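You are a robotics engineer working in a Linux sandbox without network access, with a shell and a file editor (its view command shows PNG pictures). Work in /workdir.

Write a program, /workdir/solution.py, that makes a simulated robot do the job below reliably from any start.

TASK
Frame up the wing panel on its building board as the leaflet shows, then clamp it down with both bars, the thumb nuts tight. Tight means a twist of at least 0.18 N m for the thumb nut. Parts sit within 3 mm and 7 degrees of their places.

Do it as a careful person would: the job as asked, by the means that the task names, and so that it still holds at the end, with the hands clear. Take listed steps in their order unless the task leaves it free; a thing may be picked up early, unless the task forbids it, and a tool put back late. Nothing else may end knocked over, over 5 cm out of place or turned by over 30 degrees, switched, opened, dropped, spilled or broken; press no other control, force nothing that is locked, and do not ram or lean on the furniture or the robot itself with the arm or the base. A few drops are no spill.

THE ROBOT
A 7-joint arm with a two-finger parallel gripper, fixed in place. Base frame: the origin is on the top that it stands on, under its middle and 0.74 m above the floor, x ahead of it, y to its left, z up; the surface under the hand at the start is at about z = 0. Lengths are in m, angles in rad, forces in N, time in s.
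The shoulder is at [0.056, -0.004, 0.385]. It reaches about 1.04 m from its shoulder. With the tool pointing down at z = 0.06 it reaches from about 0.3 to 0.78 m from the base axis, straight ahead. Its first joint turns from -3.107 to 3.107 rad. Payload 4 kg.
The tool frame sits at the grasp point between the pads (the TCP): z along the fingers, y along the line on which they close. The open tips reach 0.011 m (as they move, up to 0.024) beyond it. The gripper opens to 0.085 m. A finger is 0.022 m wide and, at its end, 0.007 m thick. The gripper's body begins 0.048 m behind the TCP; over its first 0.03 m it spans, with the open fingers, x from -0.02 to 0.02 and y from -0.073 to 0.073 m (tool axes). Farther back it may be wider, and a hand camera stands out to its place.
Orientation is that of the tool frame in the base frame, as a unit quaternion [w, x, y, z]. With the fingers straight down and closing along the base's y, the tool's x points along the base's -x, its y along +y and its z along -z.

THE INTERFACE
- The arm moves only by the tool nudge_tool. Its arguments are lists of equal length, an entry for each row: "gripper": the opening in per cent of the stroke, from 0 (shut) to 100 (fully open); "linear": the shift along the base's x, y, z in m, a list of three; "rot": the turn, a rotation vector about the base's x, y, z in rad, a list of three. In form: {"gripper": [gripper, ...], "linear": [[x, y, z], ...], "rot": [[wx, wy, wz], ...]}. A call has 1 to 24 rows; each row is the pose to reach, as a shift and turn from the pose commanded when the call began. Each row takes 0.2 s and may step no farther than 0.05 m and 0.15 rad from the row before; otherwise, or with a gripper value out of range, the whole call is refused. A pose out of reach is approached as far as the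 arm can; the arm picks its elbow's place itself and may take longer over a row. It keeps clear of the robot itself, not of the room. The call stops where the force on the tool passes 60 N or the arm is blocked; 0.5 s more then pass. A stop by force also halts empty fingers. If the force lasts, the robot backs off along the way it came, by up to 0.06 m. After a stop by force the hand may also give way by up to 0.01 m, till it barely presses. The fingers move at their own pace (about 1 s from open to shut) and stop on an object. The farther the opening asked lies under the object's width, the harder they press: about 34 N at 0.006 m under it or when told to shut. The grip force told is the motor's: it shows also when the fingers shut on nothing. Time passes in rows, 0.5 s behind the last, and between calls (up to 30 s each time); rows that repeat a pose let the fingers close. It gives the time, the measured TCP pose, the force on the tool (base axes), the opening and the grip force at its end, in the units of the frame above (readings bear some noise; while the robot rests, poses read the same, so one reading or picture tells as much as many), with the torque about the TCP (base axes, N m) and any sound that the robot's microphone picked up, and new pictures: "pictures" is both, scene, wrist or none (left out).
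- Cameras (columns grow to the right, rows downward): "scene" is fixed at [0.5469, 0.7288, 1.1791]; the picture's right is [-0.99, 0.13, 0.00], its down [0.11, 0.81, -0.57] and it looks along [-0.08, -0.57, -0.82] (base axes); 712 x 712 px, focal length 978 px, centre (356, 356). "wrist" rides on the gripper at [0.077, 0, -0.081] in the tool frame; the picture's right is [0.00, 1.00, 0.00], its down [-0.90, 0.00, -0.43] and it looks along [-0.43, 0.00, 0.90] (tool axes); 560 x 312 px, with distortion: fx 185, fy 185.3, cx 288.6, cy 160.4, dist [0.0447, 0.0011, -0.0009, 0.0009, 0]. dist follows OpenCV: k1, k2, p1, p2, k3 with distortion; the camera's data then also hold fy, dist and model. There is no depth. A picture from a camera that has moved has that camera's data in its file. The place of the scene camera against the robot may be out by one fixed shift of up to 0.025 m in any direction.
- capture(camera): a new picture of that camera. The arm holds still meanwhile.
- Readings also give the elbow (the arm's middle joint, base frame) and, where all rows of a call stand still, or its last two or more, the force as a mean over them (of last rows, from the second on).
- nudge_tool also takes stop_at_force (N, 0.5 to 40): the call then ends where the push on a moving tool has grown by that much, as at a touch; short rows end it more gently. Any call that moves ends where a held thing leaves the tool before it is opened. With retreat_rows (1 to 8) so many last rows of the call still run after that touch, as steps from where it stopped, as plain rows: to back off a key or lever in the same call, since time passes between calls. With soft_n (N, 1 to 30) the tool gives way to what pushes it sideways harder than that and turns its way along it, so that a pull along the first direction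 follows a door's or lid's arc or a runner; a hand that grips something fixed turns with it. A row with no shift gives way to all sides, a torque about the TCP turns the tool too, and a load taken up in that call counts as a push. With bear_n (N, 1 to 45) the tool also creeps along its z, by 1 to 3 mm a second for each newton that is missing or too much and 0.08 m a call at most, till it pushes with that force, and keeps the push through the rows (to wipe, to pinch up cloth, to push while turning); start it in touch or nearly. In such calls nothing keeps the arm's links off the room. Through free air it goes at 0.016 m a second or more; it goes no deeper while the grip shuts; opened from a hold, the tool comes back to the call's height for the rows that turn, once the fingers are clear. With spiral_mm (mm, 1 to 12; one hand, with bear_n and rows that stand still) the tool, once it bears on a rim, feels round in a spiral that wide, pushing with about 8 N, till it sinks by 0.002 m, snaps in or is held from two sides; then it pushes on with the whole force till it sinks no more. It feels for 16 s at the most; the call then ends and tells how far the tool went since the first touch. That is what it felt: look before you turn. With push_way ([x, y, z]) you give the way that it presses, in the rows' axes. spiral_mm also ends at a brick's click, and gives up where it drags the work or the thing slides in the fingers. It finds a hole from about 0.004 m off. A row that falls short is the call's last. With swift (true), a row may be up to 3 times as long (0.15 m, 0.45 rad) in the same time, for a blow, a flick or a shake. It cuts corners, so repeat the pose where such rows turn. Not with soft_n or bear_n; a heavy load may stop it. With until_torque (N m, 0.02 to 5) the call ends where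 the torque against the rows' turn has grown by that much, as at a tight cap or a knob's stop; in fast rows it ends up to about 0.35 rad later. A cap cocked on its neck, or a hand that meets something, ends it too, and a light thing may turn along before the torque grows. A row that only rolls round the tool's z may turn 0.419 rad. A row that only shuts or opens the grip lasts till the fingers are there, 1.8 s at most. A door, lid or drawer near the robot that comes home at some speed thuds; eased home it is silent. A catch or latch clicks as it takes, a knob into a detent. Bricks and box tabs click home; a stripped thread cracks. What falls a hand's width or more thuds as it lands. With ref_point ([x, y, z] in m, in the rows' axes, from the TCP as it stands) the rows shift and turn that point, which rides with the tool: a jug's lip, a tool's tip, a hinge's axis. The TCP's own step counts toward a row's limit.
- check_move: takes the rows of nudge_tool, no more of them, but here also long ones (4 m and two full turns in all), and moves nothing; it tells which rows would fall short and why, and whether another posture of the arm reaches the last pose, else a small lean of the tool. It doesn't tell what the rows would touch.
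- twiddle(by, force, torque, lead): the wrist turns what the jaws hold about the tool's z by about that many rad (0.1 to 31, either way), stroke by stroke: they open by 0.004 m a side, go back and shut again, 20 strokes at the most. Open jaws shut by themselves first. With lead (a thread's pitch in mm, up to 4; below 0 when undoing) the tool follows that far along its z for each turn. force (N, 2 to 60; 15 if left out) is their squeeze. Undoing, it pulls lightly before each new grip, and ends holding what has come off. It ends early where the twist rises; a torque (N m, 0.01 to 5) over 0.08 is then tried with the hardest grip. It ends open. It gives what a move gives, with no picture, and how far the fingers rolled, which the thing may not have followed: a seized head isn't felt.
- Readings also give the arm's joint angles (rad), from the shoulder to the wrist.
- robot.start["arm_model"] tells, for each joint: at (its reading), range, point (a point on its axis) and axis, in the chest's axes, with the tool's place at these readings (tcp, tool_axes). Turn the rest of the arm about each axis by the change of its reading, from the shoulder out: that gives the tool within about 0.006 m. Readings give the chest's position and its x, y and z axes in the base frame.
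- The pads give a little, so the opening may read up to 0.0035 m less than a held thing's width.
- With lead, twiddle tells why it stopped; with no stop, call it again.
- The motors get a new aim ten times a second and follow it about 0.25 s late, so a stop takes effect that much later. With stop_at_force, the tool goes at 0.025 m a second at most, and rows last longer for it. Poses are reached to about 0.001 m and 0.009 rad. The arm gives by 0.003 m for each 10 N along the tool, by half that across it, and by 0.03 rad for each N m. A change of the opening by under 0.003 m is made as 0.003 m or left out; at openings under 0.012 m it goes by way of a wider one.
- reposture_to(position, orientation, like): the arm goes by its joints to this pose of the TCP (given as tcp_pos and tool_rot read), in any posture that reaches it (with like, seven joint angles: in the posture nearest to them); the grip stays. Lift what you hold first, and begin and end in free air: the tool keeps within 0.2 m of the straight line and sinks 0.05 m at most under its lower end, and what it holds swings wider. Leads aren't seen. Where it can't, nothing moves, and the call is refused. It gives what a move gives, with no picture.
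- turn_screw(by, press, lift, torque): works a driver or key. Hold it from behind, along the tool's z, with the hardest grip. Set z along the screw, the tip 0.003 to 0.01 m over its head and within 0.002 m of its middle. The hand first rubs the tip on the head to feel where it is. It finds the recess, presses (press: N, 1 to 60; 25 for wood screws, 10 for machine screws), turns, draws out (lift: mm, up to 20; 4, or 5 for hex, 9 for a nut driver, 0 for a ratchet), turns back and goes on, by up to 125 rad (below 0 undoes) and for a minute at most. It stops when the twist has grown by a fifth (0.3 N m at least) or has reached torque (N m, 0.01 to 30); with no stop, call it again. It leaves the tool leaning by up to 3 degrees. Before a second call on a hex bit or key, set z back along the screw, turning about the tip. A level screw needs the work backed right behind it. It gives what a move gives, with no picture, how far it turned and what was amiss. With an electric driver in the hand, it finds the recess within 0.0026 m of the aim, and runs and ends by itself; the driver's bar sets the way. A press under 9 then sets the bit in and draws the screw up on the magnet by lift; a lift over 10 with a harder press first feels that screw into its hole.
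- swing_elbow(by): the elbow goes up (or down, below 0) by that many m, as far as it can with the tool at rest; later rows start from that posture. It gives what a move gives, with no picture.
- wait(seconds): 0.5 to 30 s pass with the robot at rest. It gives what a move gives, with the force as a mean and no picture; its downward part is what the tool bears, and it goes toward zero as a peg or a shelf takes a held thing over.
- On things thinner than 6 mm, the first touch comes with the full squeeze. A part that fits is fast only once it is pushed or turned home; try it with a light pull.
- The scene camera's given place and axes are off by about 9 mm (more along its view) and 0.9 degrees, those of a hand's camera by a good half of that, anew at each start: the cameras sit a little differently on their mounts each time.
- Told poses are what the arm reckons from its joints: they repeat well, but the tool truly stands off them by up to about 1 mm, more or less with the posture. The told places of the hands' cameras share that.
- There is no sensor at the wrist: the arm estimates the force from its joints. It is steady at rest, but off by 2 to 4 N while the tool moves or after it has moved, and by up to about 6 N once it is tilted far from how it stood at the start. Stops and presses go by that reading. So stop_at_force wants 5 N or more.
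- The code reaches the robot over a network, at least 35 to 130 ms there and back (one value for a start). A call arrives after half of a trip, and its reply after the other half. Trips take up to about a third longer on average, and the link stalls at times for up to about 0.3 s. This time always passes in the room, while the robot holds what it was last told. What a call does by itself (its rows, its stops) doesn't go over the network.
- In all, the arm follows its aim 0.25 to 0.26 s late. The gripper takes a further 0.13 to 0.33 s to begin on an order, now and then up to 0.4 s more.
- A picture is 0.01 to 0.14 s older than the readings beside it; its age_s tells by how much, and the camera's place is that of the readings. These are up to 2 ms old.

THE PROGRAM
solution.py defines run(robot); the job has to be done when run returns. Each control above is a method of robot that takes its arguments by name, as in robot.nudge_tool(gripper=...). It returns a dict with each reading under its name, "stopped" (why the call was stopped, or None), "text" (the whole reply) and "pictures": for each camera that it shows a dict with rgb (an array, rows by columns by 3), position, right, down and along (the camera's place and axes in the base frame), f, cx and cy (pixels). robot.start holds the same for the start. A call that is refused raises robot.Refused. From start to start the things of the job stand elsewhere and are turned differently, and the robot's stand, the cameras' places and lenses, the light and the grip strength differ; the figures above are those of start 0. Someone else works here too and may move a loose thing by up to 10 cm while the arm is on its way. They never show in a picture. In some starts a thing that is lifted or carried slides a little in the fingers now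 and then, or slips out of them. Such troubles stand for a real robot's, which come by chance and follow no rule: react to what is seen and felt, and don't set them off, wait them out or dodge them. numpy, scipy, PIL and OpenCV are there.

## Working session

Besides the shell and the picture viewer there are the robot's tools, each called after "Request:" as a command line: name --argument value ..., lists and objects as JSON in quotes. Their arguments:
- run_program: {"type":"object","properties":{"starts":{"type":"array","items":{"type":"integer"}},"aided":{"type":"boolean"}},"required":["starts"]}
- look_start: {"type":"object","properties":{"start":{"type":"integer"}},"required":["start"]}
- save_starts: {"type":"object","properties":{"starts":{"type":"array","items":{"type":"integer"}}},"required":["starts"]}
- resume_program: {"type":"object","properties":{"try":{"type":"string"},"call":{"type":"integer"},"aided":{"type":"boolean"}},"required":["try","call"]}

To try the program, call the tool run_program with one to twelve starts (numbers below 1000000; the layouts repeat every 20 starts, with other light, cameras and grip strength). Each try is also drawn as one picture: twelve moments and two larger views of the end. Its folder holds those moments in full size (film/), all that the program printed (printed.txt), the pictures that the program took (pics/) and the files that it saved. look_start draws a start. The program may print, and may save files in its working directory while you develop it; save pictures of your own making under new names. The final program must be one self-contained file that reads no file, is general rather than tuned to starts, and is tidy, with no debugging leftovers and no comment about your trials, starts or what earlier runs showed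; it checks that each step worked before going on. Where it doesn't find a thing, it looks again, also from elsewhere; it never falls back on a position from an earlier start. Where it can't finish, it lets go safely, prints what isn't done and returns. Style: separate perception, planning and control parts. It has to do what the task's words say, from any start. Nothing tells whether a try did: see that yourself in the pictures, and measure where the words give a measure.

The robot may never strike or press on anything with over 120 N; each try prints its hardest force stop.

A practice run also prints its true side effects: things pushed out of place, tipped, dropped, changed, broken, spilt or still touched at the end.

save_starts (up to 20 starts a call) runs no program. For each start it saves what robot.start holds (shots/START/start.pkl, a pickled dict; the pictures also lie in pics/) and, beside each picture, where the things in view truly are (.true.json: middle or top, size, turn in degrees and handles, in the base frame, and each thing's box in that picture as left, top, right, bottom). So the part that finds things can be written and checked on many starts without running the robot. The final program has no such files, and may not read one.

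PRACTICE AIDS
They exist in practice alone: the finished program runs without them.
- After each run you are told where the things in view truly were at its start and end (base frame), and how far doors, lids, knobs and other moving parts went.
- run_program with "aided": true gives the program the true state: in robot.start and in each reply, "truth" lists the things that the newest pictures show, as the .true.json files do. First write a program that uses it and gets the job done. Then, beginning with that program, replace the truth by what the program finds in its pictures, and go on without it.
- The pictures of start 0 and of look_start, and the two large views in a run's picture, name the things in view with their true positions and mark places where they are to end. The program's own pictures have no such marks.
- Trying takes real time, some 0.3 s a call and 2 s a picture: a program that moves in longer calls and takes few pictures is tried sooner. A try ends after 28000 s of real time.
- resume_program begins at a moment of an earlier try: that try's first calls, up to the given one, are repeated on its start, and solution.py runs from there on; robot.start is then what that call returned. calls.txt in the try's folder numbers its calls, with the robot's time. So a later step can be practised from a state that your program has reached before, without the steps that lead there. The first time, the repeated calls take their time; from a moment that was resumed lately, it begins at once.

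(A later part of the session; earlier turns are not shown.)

View /workdir/runs/017_start13/film.png

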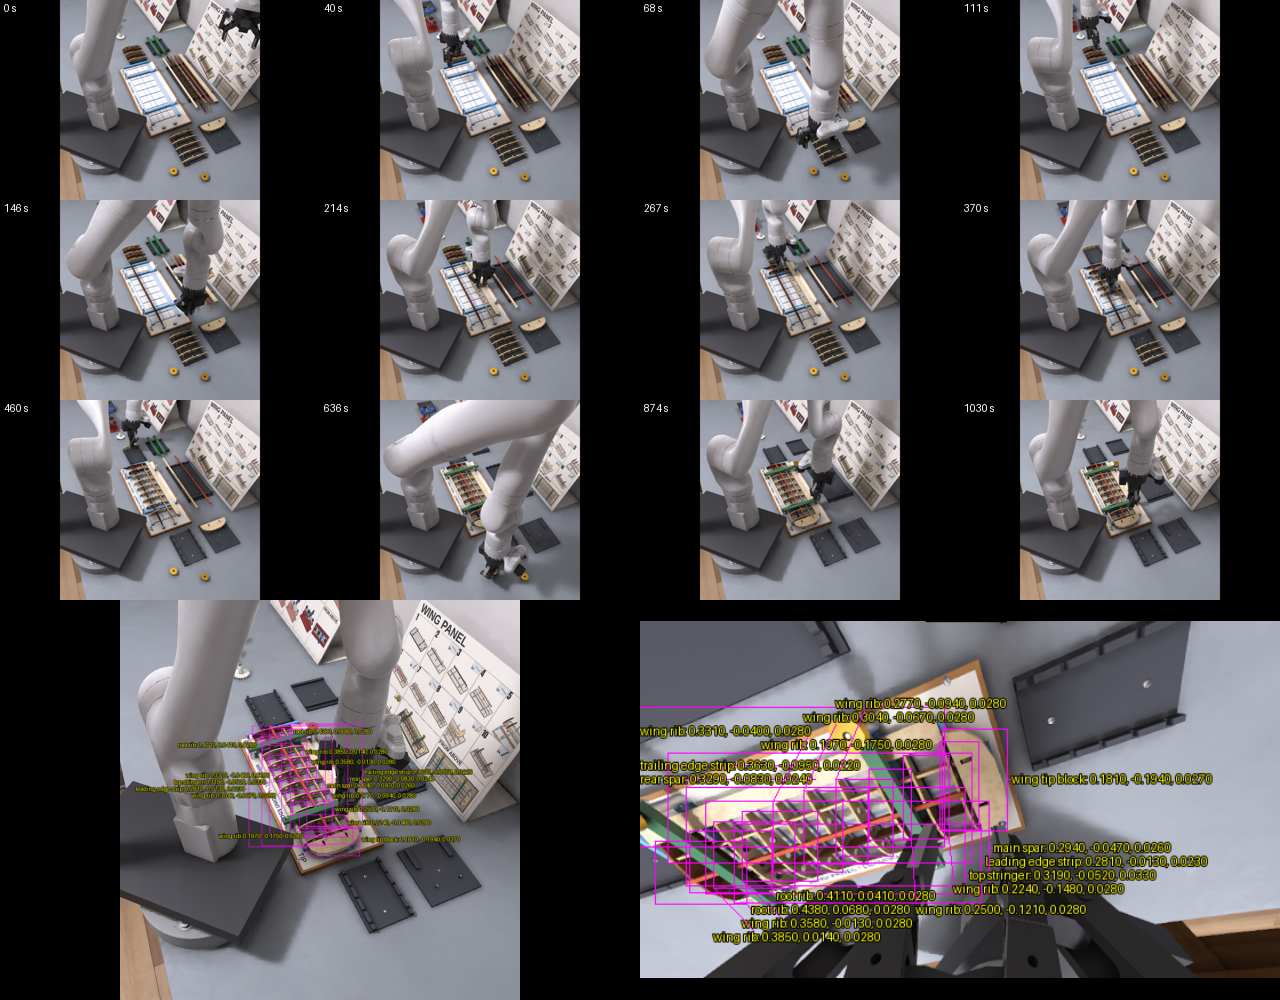

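```bash
cd /workdir; grep -h 'fit held' runs/016_start7/log.txt runs/016_start13/log.txt | cut -c1-110; grep -l 'left the tool' runs/*/printed.txt runs/*/log.txt 2>/dev/null; grep -h -B1 'left the tool' runs/0{08,09,10,11}*/log.txt | cut -c1-200 | head -30; sed -n 1,60p dev/e7.py | cut -c1-200
```

```text
   fit held #60 1.00 22 [0.1 -0.1 0.0 0.0 -0.0 -0.0] true-est [0.4949 0.6363 0.8155] yaw -0.0 tilt 0.0
   fit held #65 1.00 25 [0.1 0.1 0.0 0.0 -0.0 -0.0] true-est [ 0.2488  1.11   -0.405 ] yaw -0.0 tilt 0.0
   fit held #70 1.00 23 [0.1 1.0 0.0 0.0 -0.0 -0.0] true-est [-0.1415  1.1241 -0.0564] yaw -0.0 tilt 0.0
   fit held #75 1.00 23 [0.1 1.4 0.0 0.0 -0.0 -0.0] true-est [ 0.1069  0.6224 -0.1654] yaw -0.0 tilt 0.0
   fit held #80 1.00 23 [0.2 0.9 0.0 0.0 -0.0 -0.0] true-est [ 0.5232  0.7822 -0.5817] yaw 0.2 tilt 0.0
   fit held #85 0.92 22 [0.2 1.2 0.0 0.0 -0.0 -0.0] true-est [-0.0569  0.6171 -0.7905] yaw -0.5 tilt 0.0
   fit held #90 1.00 22 [0.1 0.8 0.0 0.0 -0.0 -0.0] true-est [0.0086 0.6955 0.3065] yaw -0.5 tilt 1.0
   fit held #95 0.86 18 [0.1 0.6 0.0 0.0 -0.0 -0.0] true-est [ 0.4966  0.6597 -0.1942] yaw -0.3 tilt 0.0
   fit held #100 0.62 13 [0.1 0.4 0.0 0.0 -0.0 -0.0] true-est [-0.2383  0.5156  0.072 ] yaw 0.2 tilt 0.0
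   fit held #105 0.95 18 [0.1 0.9 0.0 0.0 -0.0 -0.0] true-est [-0.6718  0.266   0.4818] yaw -0.4 tilt 0.0
   fit held #48 1.00 25 [0.1 -0.2 -0.0 -0.0 -0.0 -0.0] true-est [0.3009 1.0848 0.1311] yaw -0.0 tilt 0.0
   fit held #53 1.00 26 [-0.1 -0.4 -0.0 0.0 0.0 0.0] true-est [ 0.1351  1.123  -0.5256] yaw -0.0 tilt 0.0
   fit held #58 0.96 25 [0.1 0.2 -0.0 -0.0 -0.0 -0.0] true-est [0.5549 0.9019 0.6904] yaw -0.0 tilt 0.0
   fit held #63 1.00 26 [0.1 1.2 -0.0 -0.0 -0.0 -0.0] true-est [ 0.3534  1.0921 -0.9121] yaw 0.1 tilt 0.0
   fit held #68 0.92 23 [0.1 -0.3 -0.0 -0.0 -0.0 -0.0] true-est [0.6378 1.1255 0.0265] yaw -0.3 tilt 0.0
   fit held #73 0.96 24 [0.1 1.1 -0.0 -0.0 -0.0 -0.0] true-est [ 0.365   1.37   -0.2546] yaw 0.5 tilt 0.0
   fit held #78 1.00 22 [0.1 -0.3 -0.0 -0.0 -0.0 -0.0] true-est [0.1394 0.8739 0.0975] yaw -0.1 tilt 0.0
   fit held #83 1.00 22 [0.1 0.2 -0.0 -0.0 -0.0 -0.0] true-est [ 0.4856  1.0342 -0.3982] yaw 0.2 tilt 0.0
   fit held #88 0.95 20 [0.1 0.1 -0.0 -0.0 -0.0 -0.0] true-est [ 0.7093  0.9056 -0.3042] yaw 0.1 tilt 0.0
   fit held #93 1.00 20 [0.1 -0.1 -0.0 -0.0 -0.0 -0.0] true-est [0.5078 1.1833 0.9288] yaw -0.1 tilt 0.0
runs/010_start1/printed.txt
runs/010_start2/printed.txt
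runs/010_start1/log.txt
runs/010_start2/log.txt
runs/011_start10/log.txt
runs/011_start14/log.txt
runs/011_start9/log.txt
runs/014_start0/log.txt
runs/014_start9/log.txt
runs/015_start0/log.txt
runs/015_start2/log.txt
runs/016_start0/log.txt
runs/016_start2/log.txt
runs/016_start7/log.txt
  grip [ 0.6 -0.7 -0.   0.8 -1.9 -0.1] F [ 1.3 -0.6 -1.3] w 2.8 30.5 
stop stopped in row 3: the held thing left the tool; the commanded pose is now the measured one
--
  grip [ 0.4 -0.1  0.6  0.9  3.9 -1.7] F [-0.3  0.6 -0.3] w 2.8 37.2 
stop stopped in row 6: the held thing left the tool; the commanded pose is now the measured one
--
  grip [ 0.2 -0.  -0.1 -0.3 -4.5  0.1] F [ 0.8 -0.5  1.3] w 2.9 27.8 
stop stopped in row 3: the held thing left the tool; the commanded pose is now the measured one
--
  grip [ 0.1  0.2 -0.  -0.8  1.8  2.7] F [0.7 0.8 0.9] w 3.2 27.7 
stop stopped in row 1: the held thing left the tool; the commanded pose is now the measured one
--
  grip [-0.1 -0.5  0.2  0.8 -1.9 -0.7] F [-0.8 -0.1  0.6] w 2.9 18.7 
stop stopped in row 3: the held thing left the tool; the commanded pose is now the measured one
--
  grip [ 0.2  0.5 -0.  -1.4 -1.4  3.7] F [-0.3  0.3  1.2] w 2.9 37.3 
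stop stopped in row 3: the held thing left the tool; the commanded pose is now the measured one
--
  grip [-0.4  0.5 -0.2  5.4  1.4  0.9] F [0.4 0.6 1.4] w 2.9 36.7 
stop stopped in row 3: the held thing left the tool; the commanded pose is now the measured one
import sys; sys.path.insert(0,'/workdir/dev')
from lib1 import *
import os
RIBU=-0.187+0.038*np.arange(10)
def tr(x,y,z,yaw=0): return T(Rz(yaw),[x,y,z])
def grasp(axis,at,ztip,w,flip,lean,cross=0):
    az=(0 if axis==0 else np.pi/2)+flip*np.pi
    R=toolR(az,lean)@rv([cross,0,0])
    p=np.array([*at,ztip+0.011*abs(np.sin(lean))])-R[:,2]*tip(w)
    return T(R,p)
def reach(a,M):
    M=a.TB@M; w=M[:3,3]-0.3095*M[:3,2]-[0.06,0,0.385]; d=np.linalg.norm(w)
    q7=np.arctan2(M[1,0],M[0,0])-np.arctan2(w[1],w[0]); q7=(q7+np.pi)%(2*np.pi)-np.pi
    return d,q7
def plan(a,S,P,axis,at,ztip,w):
    best=None
    for flip in (0,1):
      for cross in D([0,3,-3,6,-6,9,-9]):
        for lean in D(np.arange(-30,31,2.5)):
            G=grasp(axis,at,ztip,w,flip,lean,cross); r=np.array([reach(a,up(X@G,h)) for X in (S,P) for h in (0,0.06)])
            if r[:,0].min()<0.256 or r[:,0].max()>0.725 or abs(r[:,1]).max()>2.6: continue
            c=abs(lean)+6*abs(cross)+0.05*abs(r[:,1]).max()
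            if best is None or c<best[0]: best=(c,G,flip,np.degrees(lean),np.degrees(cross))
    return best
def run(robot):
    log=open('log.txt','w'); start=int(os.getcwd().split('start')[-1]); a=Arm(robot); a.log=log; calibrate(a,start); y0=np.degrees(lg(a.TB)[5])
    def seen(r,name): return [((inv(a.TB)@[*t['centre'],1])[:3],(t['yaw']-y0+180)%360-180,t['tilt']) for t in things(r) if t['name']==name]
    def near(r,name,p):
        L=seen(r,name)
        return min(L,key=lambda t:np.linalg.norm(t[0]-p)) if L else None
    def tell(tag,r,name,X,c):
        t=near(r,name,(X@[*c,1])[:3])
        if t is None: print('   ',tag,'unseen'); return
        e=(inv(X)@[*t[0],1])[:3]-c; ey=(t[1]-np.degrees(lg(X)[5])+90)%180-90
        if abs(e).max()>0.002 or t[2]>1 or abs(ey)>1: print(a.tag,tag,(e*1000).round(1),'yaw %.1f'%ey,'tilt',t[2],'w',a.last['width'])
    def over(M):
        a.go(up(a.at(),max(0,0.12-a.at()[2,3])))
        M=up(M,0.12-M[2,3])
        if abs(lg(inv(a.at())@M)[5])>0.5: assert a.rep(M)
        else: a.go(M)
    def job(name,S,P,c,axis,at,ztip,w,drop=0,op=0.011,tag=None,fix=None):
        tag=tag or name; b=plan(a,S,P,axis,at,ztip,w)
        if b is None: print(name,'no plan'); return
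        G=b[1]; a.tag=tag
        a.g=(w+op)/0.085*100; over(S@G); a.go(up(S@G,0.03),hold=1); r=a.shot(tag+'_pre'); tell('pre',r,name,S,c)
        t=near(r,name,(S@[*c,1])[:3]); e=(inv(S)@[*t[0],1])[:3]-c; ey=(t[1]-np.degrees(lg(S)[5])+90)%180-90
        if abs(e[:2]).max()>0.0016 or abs(ey)>1.5: S=S@tr(*(c+e)[:2],0,D(ey))@tr(*-np.array(c[:2]),0); a.go(up(S@G,0.03),hold=1)
        a.go(S@G,step=0.01,hold=1); a.say('  at',S@G); a.grip(0); a.say('  grip',S@G); t0=a.last['time_s']
        H=0.066-P[2,3]
        for k,(M,st) in enumerate(((up(S@G,H+P[2,3]-S[2,3]),0.02),(up(P@G,H),0.04),(up(P@G,0.024),0.02))):
            if not a.go(M,step=st,hold=int(k==2)):
                print(tag,'LOST phase',k,a.last['stopped'][:17],'dt %.1f'%(a.last['time_s']-t0),'at',(a.at()@inv(G))[:3,3].round(3)); robot.wait(seconds=1)
                a.go(up(a.at(),0.05),w=0.085); r=a.shot(tag+'_lost'); a.shot(tag+'_lost','scene'); t=near(r,name,(a.at()@inv(G))[:3,3]); print('   lies',t[0].round(3),'yaw %.0f'%t[1],'tilt',t[2]); ret
            if k==0: tell('lift',a.last,name,a.at()@inv(G),c)
        a.say('  hover',up(P@G,0.024)); tell('hover',a.shot(tag+'_hover'),name,a.at()@inv(G),c)
        a.go(up(P@G,drop or -0.002),step=0.003,stop_at_force=9); a.say('  down',P@G)
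        a.grip(w+op); a.go(up(a.at(),0.05),step=0.02); tell('after',a.shot(tag+'_after'),name,P,c)
    try:
        job('main spar',tr(-0.004,0.1735,0.012),tr(-0.004,-0.021,0.018),[0,0,0.008],0,(0,0),0.002,0.003)
        job('rear spar',tr(-0.004,0.1955,0.012),tr(-0.004,0.029,0.018),[0,0,0.0055],0,(0,0),0.001,0.003)grep: runs/008*/log.txt: No such file or directory
grep: runs/009*/log.txt: No such file or directory
```

```bash
cd /workdir; wc -l src/*.py; ls; ls dev; cat dev/build.sh dev/mk.sh; cat src/a_geometry.py src/b_kit.py
```

```text
  162 src/a_geometry.py
  162 src/b_kit.py
  514 src/c_perception.py
  187 src/d_planning.py
  139 src/e_control.py
  142 src/f_lookout.py
  155 src/g_builder.py
 1461 total
__pycache__
dev
pics
runs
shots
solution.py
src
start0
tri.py
v
__pycache__
ba1.py
base.py
build.sh
cal.py
cal004.pkl
cal006.pkl
d1.py
d2.py
e1.py
e2.py
e3.py
e4.py
e5.py
e6.py
e7.py
geo.py
kin.py
lib1.py
m1.py
m2.py
mk.sh
planfit.py
rv.py
scenecams.pkl
scn.pkl
scn.py
show.py
sv.py
t1.py
t10.py
t11.py
t12.py
t13.py
t14.py
t15.py
t2.py
t20.py
t21.py
t22.py
t23.py
t24.py
t25.py
t26.py
t3.py
t4.py
t5.py
t6.py
t7.py
t8.py
t9.py
wing.py
#!/bin/bash
cat /workdir/src/[a-z]_*.py > /workdir/dev/wing.py
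#!/bin/bash
# usage: mk.sh devfile
cd /workdir/dev; bash build.sh; cat wing.py m2.py $1 > ../solution.py; python -m py_compile ../solution.py
"""Frames up the wing panel on its building board, then clamps it with two bars and thumb nuts.

Poses are 4x4 matrices in the board frame: x along the span toward the tip, y toward the trailing
edge, z up from the table. Outlines and sizes of the kit are written in millimetres.
"""
import contextlib
import functools
import itertools
from collections import namedtuple
from dataclasses import dataclass

import cv2
import numpy as np
from numpy.linalg import inv, norm
from scipy import ndimage
from scipy.optimize import least_squares
from scipy.spatial import ConvexHull
from scipy.spatial.transform import Rotation

MM = 0.001
DEG = np.pi / 180
X, Y, Z = np.eye(3)


class Trouble(Exception):
    """A step could not be done."""


# ======================================================================================
# Geometry
# ======================================================================================

def pose(shift=(0, 0, 0), turn=(0, 0, 0)):
    matrix = np.eye(4)
    matrix[:3, :3] = cv2.Rodrigues(np.array(turn, float))[0]
    matrix[:3, 3] = shift
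    return matrix


def pose_from_axes(position, axes):
    left, _, right = np.linalg.svd(np.array(axes, float).T)
    matrix = pose(position)
    matrix[:3, :3] = left @ right
    return matrix


def turn_of(matrix):
    return Rotation.from_matrix(matrix[:3, :3]).as_rotvec()


def twist_of(matrix):
    return np.r_[matrix[:3, 3], turn_of(matrix)]


def twisted(twist):
    return pose(twist[:3], twist[3:])


def apply(matrix, points):
    return np.asarray(points) @ matrix[:3, :3].T + matrix[:3, 3]


def raised(matrix, height):
    return pose(height * Z) @ matrix


def moved_to(matrix, position):
    return pose(position - matrix[:3, 3]) @ matrix


def unit(vectors):
    return vectors / (norm(vectors, axis=-1, keepdims=True) + 1e-12)


def wrapped(angle):
    return (angle + np.pi) % (2 * np.pi) - np.pi


def heading_of(vector):
    return np.arctan2(vector[1], vector[0])


def direction(heading):
    return np.array([np.cos(heading), np.sin(heading), 0])


def tool_pose(position, heading, tilt=(0, 0, 0)):
    """The tool pointing down with its camera on the side of the heading, and then tilted."""
    return pose(position, tilt) @ pose(turn=heading * Z) @ pose(turn=np.pi * X)


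def heading_and_tilt(tool):
    tilt = unit(np.cross(-Z, tool[:3, 2])) * np.arccos(np.clip(-tool[2, 2], -1, 1))
    return heading_of((pose(turn=-tilt) @ tool)[:3, 0]), tilt


class Prism:
    """A convex outline across one axis, drawn out along that axis from low to high."""

    def __init__(self, axis, low, high, outline):
        outline = np.array(outline, float)
        outline = outline[ConvexHull(outline).vertices] * MM
        lower, upper = (np.insert(outline, axis, level * MM, axis=1) for level in (low, high))
        step = np.roll(outline, -1, axis=0) - outline
        sides = np.insert(unit(step[:, ::-1] * (1, -1)), axis, 0, axis=1)
        cap = np.eye(3)[axis]
        self.corners = np.vstack([lower, upper])
        self.normals = np.vstack([sides, -cap, cap])
        self.levels = (self.corners @ self.normals.T).max(axis=0)
        self.edges = []
        for i, side in enumerate(sides):
            j = (i + 1) % len(sides)
            self.edges += [(lower[i], lower[j], side, -cap), (upper[i], upper[j], side, cap),
                           (lower[j], upper[j], side, sides[j])]


def box(xs, ys, zs):
    return Prism(2, *zs, list(itertools.product(xs, ys)))


def cylinder(x, y, diameter, zs, sides=8):
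    angles = (np.arange(sides) + 0.5) * 2 * np.pi / sides
    return Prism(2, *zs, (x, y) + diameter / 2 * np.c_[np.cos(angles), np.sin(angles)])


class Solids:
    """Placed prisms, stacked so that rays and gaps are worked out for all of them at once."""

    def __init__(self, placed):
        corners = max(len(prism.corners) for prism, _ in placed)
        faces = max(len(prism.levels) for prism, _ in placed)
        self.corners = np.array([np.resize(apply(at, prism.corners), (corners, 3))
                                 for prism, at in placed])
        self.normals = np.array([np.resize(prism.normals @ at[:3, :3].T, (faces, 3))
                                 for prism, at in placed])
        self.levels = (self.corners @ self.normals.transpose(0, 2, 1)).max(axis=1)

    def entry(self, origin, rays, grow=0.0):
        """Where each ray enters each solid, as a share of the ray; infinite if it misses."""
        rate = self.normals @ rays.T
        rate[np.abs(rate) < 1e-12] = 1e-12
        share = (self.levels + grow - self.normals @ origin)[..., None] / rate
        enter = np.where(rate < 0, share, 0).max(axis=1)
        leave = np.where(rate > 0, share, np.inf).min(axis=1)
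        return np.where(enter < leave, enter, np.inf)

    def gap(self, prisms, at):
        """A lower bound for the distance from these solids to the prisms placed at a pose."""
        gaps = []
        for prism in prisms:
            corners = apply(at, prism.corners)
            normals = prism.normals @ at[:3, :3].T
            ours = ((self.normals @ corners.T).min(axis=2) - self.levels).max(axis=1)
            theirs = (self.corners @ normals.T).min(axis=1) - (corners @ normals.T).max(axis=0)
            gaps.append(np.maximum(ours, theirs.max(axis=1)).min())
        return min(gaps)


def placed(prisms, at=np.eye(4)):
    return [(prism, at) for prism in prisms]



# ======================================================================================
# The kit, the workplace and the hand
# ======================================================================================

class Kind:
    """A kind of part. Its frame is at its middle, with the axes that it has on the board.

    colour names the paint that shows it best and gives the range of its redness. along is its long
    axis. hold tells where on that axis, and how high, the fingertips take it. symmetries are the
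    turns that leave it as it is.
    """

    def __init__(self, name, prisms, colour, along, hold, symmetries=()):
        self.name, self.prisms = name, prisms
        self.paint, *self.redness = colour
        self.along, self.across = along, 1 - along
        self.hold = (hold[0] * np.eye(3)[along] + hold[1] * Z) * MM
        self.symmetries = [pose()] + [pose(turn=turn) for turn in symmetries]
        self.corners = np.vstack([prism.corners for prism in prisms])
        self.size = np.ptp(self.corners, axis=0)
        self.length, self.width, self.height = self.size[[along, 1 - along, 2]]
        self.ends = np.outer((-0.5, 0.5), self.length * np.eye(3)[along])
        samples = []
        for start, end, face, other_face in (edge for prism in prisms for edge in prism.edges):
            count = int(np.clip(norm(end - start) / (3 * MM), 2, 40))
            samples += [(start + (end - start) * share, unit(end - start), face, other_face)
                        for share in (np.arange(count) + 1) / (count + 1)]
        self.points, self.tangents, self.faces, self.other_faces = np.swapaxes(samples, 0, 1)


@dataclass(eq=False)
class Part:
    kind: Kind
    pose: np.ndarray

    @property
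    def middle(self):
        return self.pose[:3, 3]

    @property
    def solids(self):
        return placed(self.kind.prisms, self.pose)

    def covers(self, point):
        """Whether a point lies in the part, or over or under it."""
        level = np.r_[point[:2], self.middle[2]]
        return (np.abs(apply(inv(self.pose), level)) < self.kind.size / 2 + 5 * MM).all()


def solids_of(parts):
    return [solid for part in parts for solid in part.solids]


def spar_prisms(height):
    floor = -height / 2
    return [box((-193, 164), (-1.5, 1.5), (floor, -floor)),
            box((164, 193), (-1.5, 1.5), (floor, floor + 4)),
            box((170.5, 180.5), (-1.5, 1.5), (floor + 4, floor + 11))]


def strip_prisms(*section):
    return [Prism(0, -177, 177, section)]


LIGHT_WOOD, DARK_WOOD = ("warm", 0.1, 0.54), ("warm", 0.54, 0.73)
RED, GOLD, GREEN = ("warm", 0.73, 1.2), ("warm", 0.0, 0.54), ("green", -np.inf, np.inf)
HALF_TURNS = np.pi * np.eye(3)
RIB_PRISMS = [Prism(0, -1.5, 1.5, [
    (-51, -9.5), (51, -9.5), (51, -2), (34, 2.5), (19, 5.8), (3, 8.5), (-11, 9.5), (-21, 9.5),
    (-30, 8.6), (-38, 6.8), (-45, 4.3), (-51, 1)])]
TIP_PRISMS = [Prism(2, -5, 5, [
    (-18.5, 56), (-18.5, -56), (-2.3, -53.9), (9.5, -44.4), (16.4, -29.2), (18.6, -7.8),
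    (17.6, 18.3), (11.5, 38.6), (-0.1, 50.9)])]

MAIN_SPAR = Kind("main spar", spar_prisms(16), DARK_WOOD, 0, (0, -6))
REAR_SPAR = Kind("rear spar", spar_prisms(11), LIGHT_WOOD, 0, (0, -4.5))
TRAILING_EDGE = Kind("trailing edge", strip_prisms((-11, -3.5), (11, -3.5), (11, -2), (-11, 3.5)),
                     LIGHT_WOOD, 0, (0, -6.5))
LEADING_EDGE = Kind("leading edge", strip_prisms((3, -5.25), (3, 5.25), (0, 4.5), (-2.3, 2),
                                                 (-3, -1), (-3, -5.25)), LIGHT_WOOD, 0, (4, -6))
STRINGER = Kind("top stringer", [box((-177, 177), (-2.5, 2.5), (-3.5, 3.5))], RED, 0, (4, -5.5),
                HALF_TURNS)
ROOT_RIB = Kind("root rib", RIB_PRISMS, DARK_WOOD, 1, (4, -3))
WING_RIB = Kind("wing rib", RIB_PRISMS, LIGHT_WOOD, 1, (4, -3))
TIP_BLOCK = Kind("tip block", TIP_PRISMS, LIGHT_WOOD, 1, (22, 1))
BAR = Kind("bar", [box((-7, 7), (-86, 86), (-4, 4))], GREEN, 1, (0, -2), HALF_TURNS)
NUT = Kind("thumb nut", [cylinder(0, 0, 26, (-3.5, 6.5), sides=16), cylinder(0, 0, 14, (-6.5, -3.5))],
           GOLD, 1, (0, -2), [np.pi * Z])

RIB_STATIONS = np.arange(-187, 156, 38)
POST_STATIONS = (-130, 98)
PIN_Y, STUD_Y, STUD_TOP = -69, 85, 57

# The leaflet's steps, in their order: what goes in, and where its middle ends.
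SEATS = [Part(kind, pose(np.array(middle) * MM)) for kind, middle in [
    (MAIN_SPAR, (-4, -21, 26)),
    (REAR_SPAR, (-4, 29, 23.5)),
    (TRAILING_EDGE, (-20, 62.2, 21.5)),
    *((ROOT_RIB, (x, 0, 27.5)) for x in RIB_STATIONS[:2]),
    *((WING_RIB, (x, 0, 27.5)) for x in RIB_STATIONS[2:]),
    (LEADING_EDGE, (-20, -54, 23.25)),
    (STRINGER, (-20, 0, 32.5)),
    (TIP_BLOCK, (179, 2.9, 27)),
    *((BAR, (x, 8, 41)) for x in POST_STATIONS),
    *((NUT, (x, STUD_Y, 51.5)) for x in POST_STATIONS)]]

BOARD_X, BOARD_Y, BOARD_TOP, BOARD_RIM = (-207, 208), (-84, 99), 12, 4
# Lines printed on the plan, as (place, width).
RIB_LINES = [(x, 3) for x in RIB_STATIONS]
SPAN_LINES = [(-54, 6), (-21, 3), (0, 5), (29, 3), (62.2, 22)]
JIG_BLOCKS = [box((-205, -197.3), (-60, 75), (12, 25)),
              *(box((x - 4, x + 4), (-62.7, 78.6), (12, 23)) for x in POST_STATIONS),
              *(box((x, x + 8), (y - 5, y + 5), (12, 25))
                for x, y in ((157.3, -54), (157.3, 62), (189.3, -21), (189.3, 29)))]
POSTS = [cylinder(x, y, diameter, zs) for x in POST_STATIONS
         for y, top in ((PIN_Y, 50), (STUD_Y, STUD_TOP))
         for diameter, zs in ((12, (12, 37)), (6.5, (37, top)))]
BOARD = placed([box(BOARD_X, BOARD_Y, (0, BOARD_TOP)), *JIG_BLOCKS, *POSTS])
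# What is as brown as the parts: the board's rim and the lines for the root ribs.
BROWN_PATCHES = placed([
    *(box((x, x + way * BOARD_RIM), BOARD_Y, (0, BOARD_TOP)) for x, way in zip(BOARD_X, (1, -1))),
    *(box(BOARD_X, (y, y + way * BOARD_RIM), (0, BOARD_TOP)) for y, way in zip(BOARD_Y, (1, -1))),
    *(box((x - 1.5, x + 1.5), (-51, 51), (BOARD_TOP - 0.1, BOARD_TOP)) for x in RIB_STATIONS[:2])])
TABLE = placed([box((-2000, 2000), (-2000, 2000), (-50, 0))])

STROKE, FINGER_WIDTH = 85 * MM, 22 * MM
WRIST = np.array([0, 0, -309.5]) * MM
EYE = np.array([77, 0, -81]) * MM
HAND_BODY = [box((-42, 42), (-45, 45), (-320, -75)), box((-62, -30), (-22, 22), (-100, -55)),
             box((40, 102), (-25, 25), (-120, -68)), box((0, 82), (-47, 47), (-165, -112))]
ROBOT_STAND = [box((-100, 122), (-132, 222), (55, 102)), cylinder(0, 50, 190, (0, 55)),
               cylinder(60, 0, 110, (100, 440)), cylinder(-60, 170, 90, (100, 1200))]


def backdrop(foot, end):
    """The leaflet's stand, from the line of its foot to its end, and the wall behind it."""
    stand = Prism(0, -900, 0, [(0, 0), (100, 285), (200, 0), (200, 285)])
    return placed([stand, box((-1500, 1500), (135, 400), (0, 1500))], pose((end, foot, 0)))


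def tip_reach(opening):
    """How far the fingertips reach beyond the TCP."""
    link = 57 * MM
    return np.sqrt(link ** 2 - (opening / 2 - 5 * MM) ** 2) - 32.8 * MM


@functools.lru_cache(maxsize=None)
def finger_prisms(opening):
    inner, tip = opening / 2 / MM, tip_reach(opening) / MM
    prisms = []
    for side in (1, -1):
        outlines = (
            (11, itertools.product((inner, inner + 7), (tip - 38, tip))),
            (7, itertools.product((inner + 7, inner + 13), (tip - 44, tip - 6))),
            (17, [(inner + 2.5, tip - 35), (inner + 14, tip - 35), (20, -90), (6, -90)]),
            (12, [(inner + 12, tip - 44), (inner + 30, tip - 42), (inner + 33, tip - 50),
                  (max(66, inner + 30), -66), (30, -90)]))
        prisms += [Prism(0, -half, half, np.array(list(outline)) * (side, 1))
                   for half, outline in outlines]
    return prisms
```

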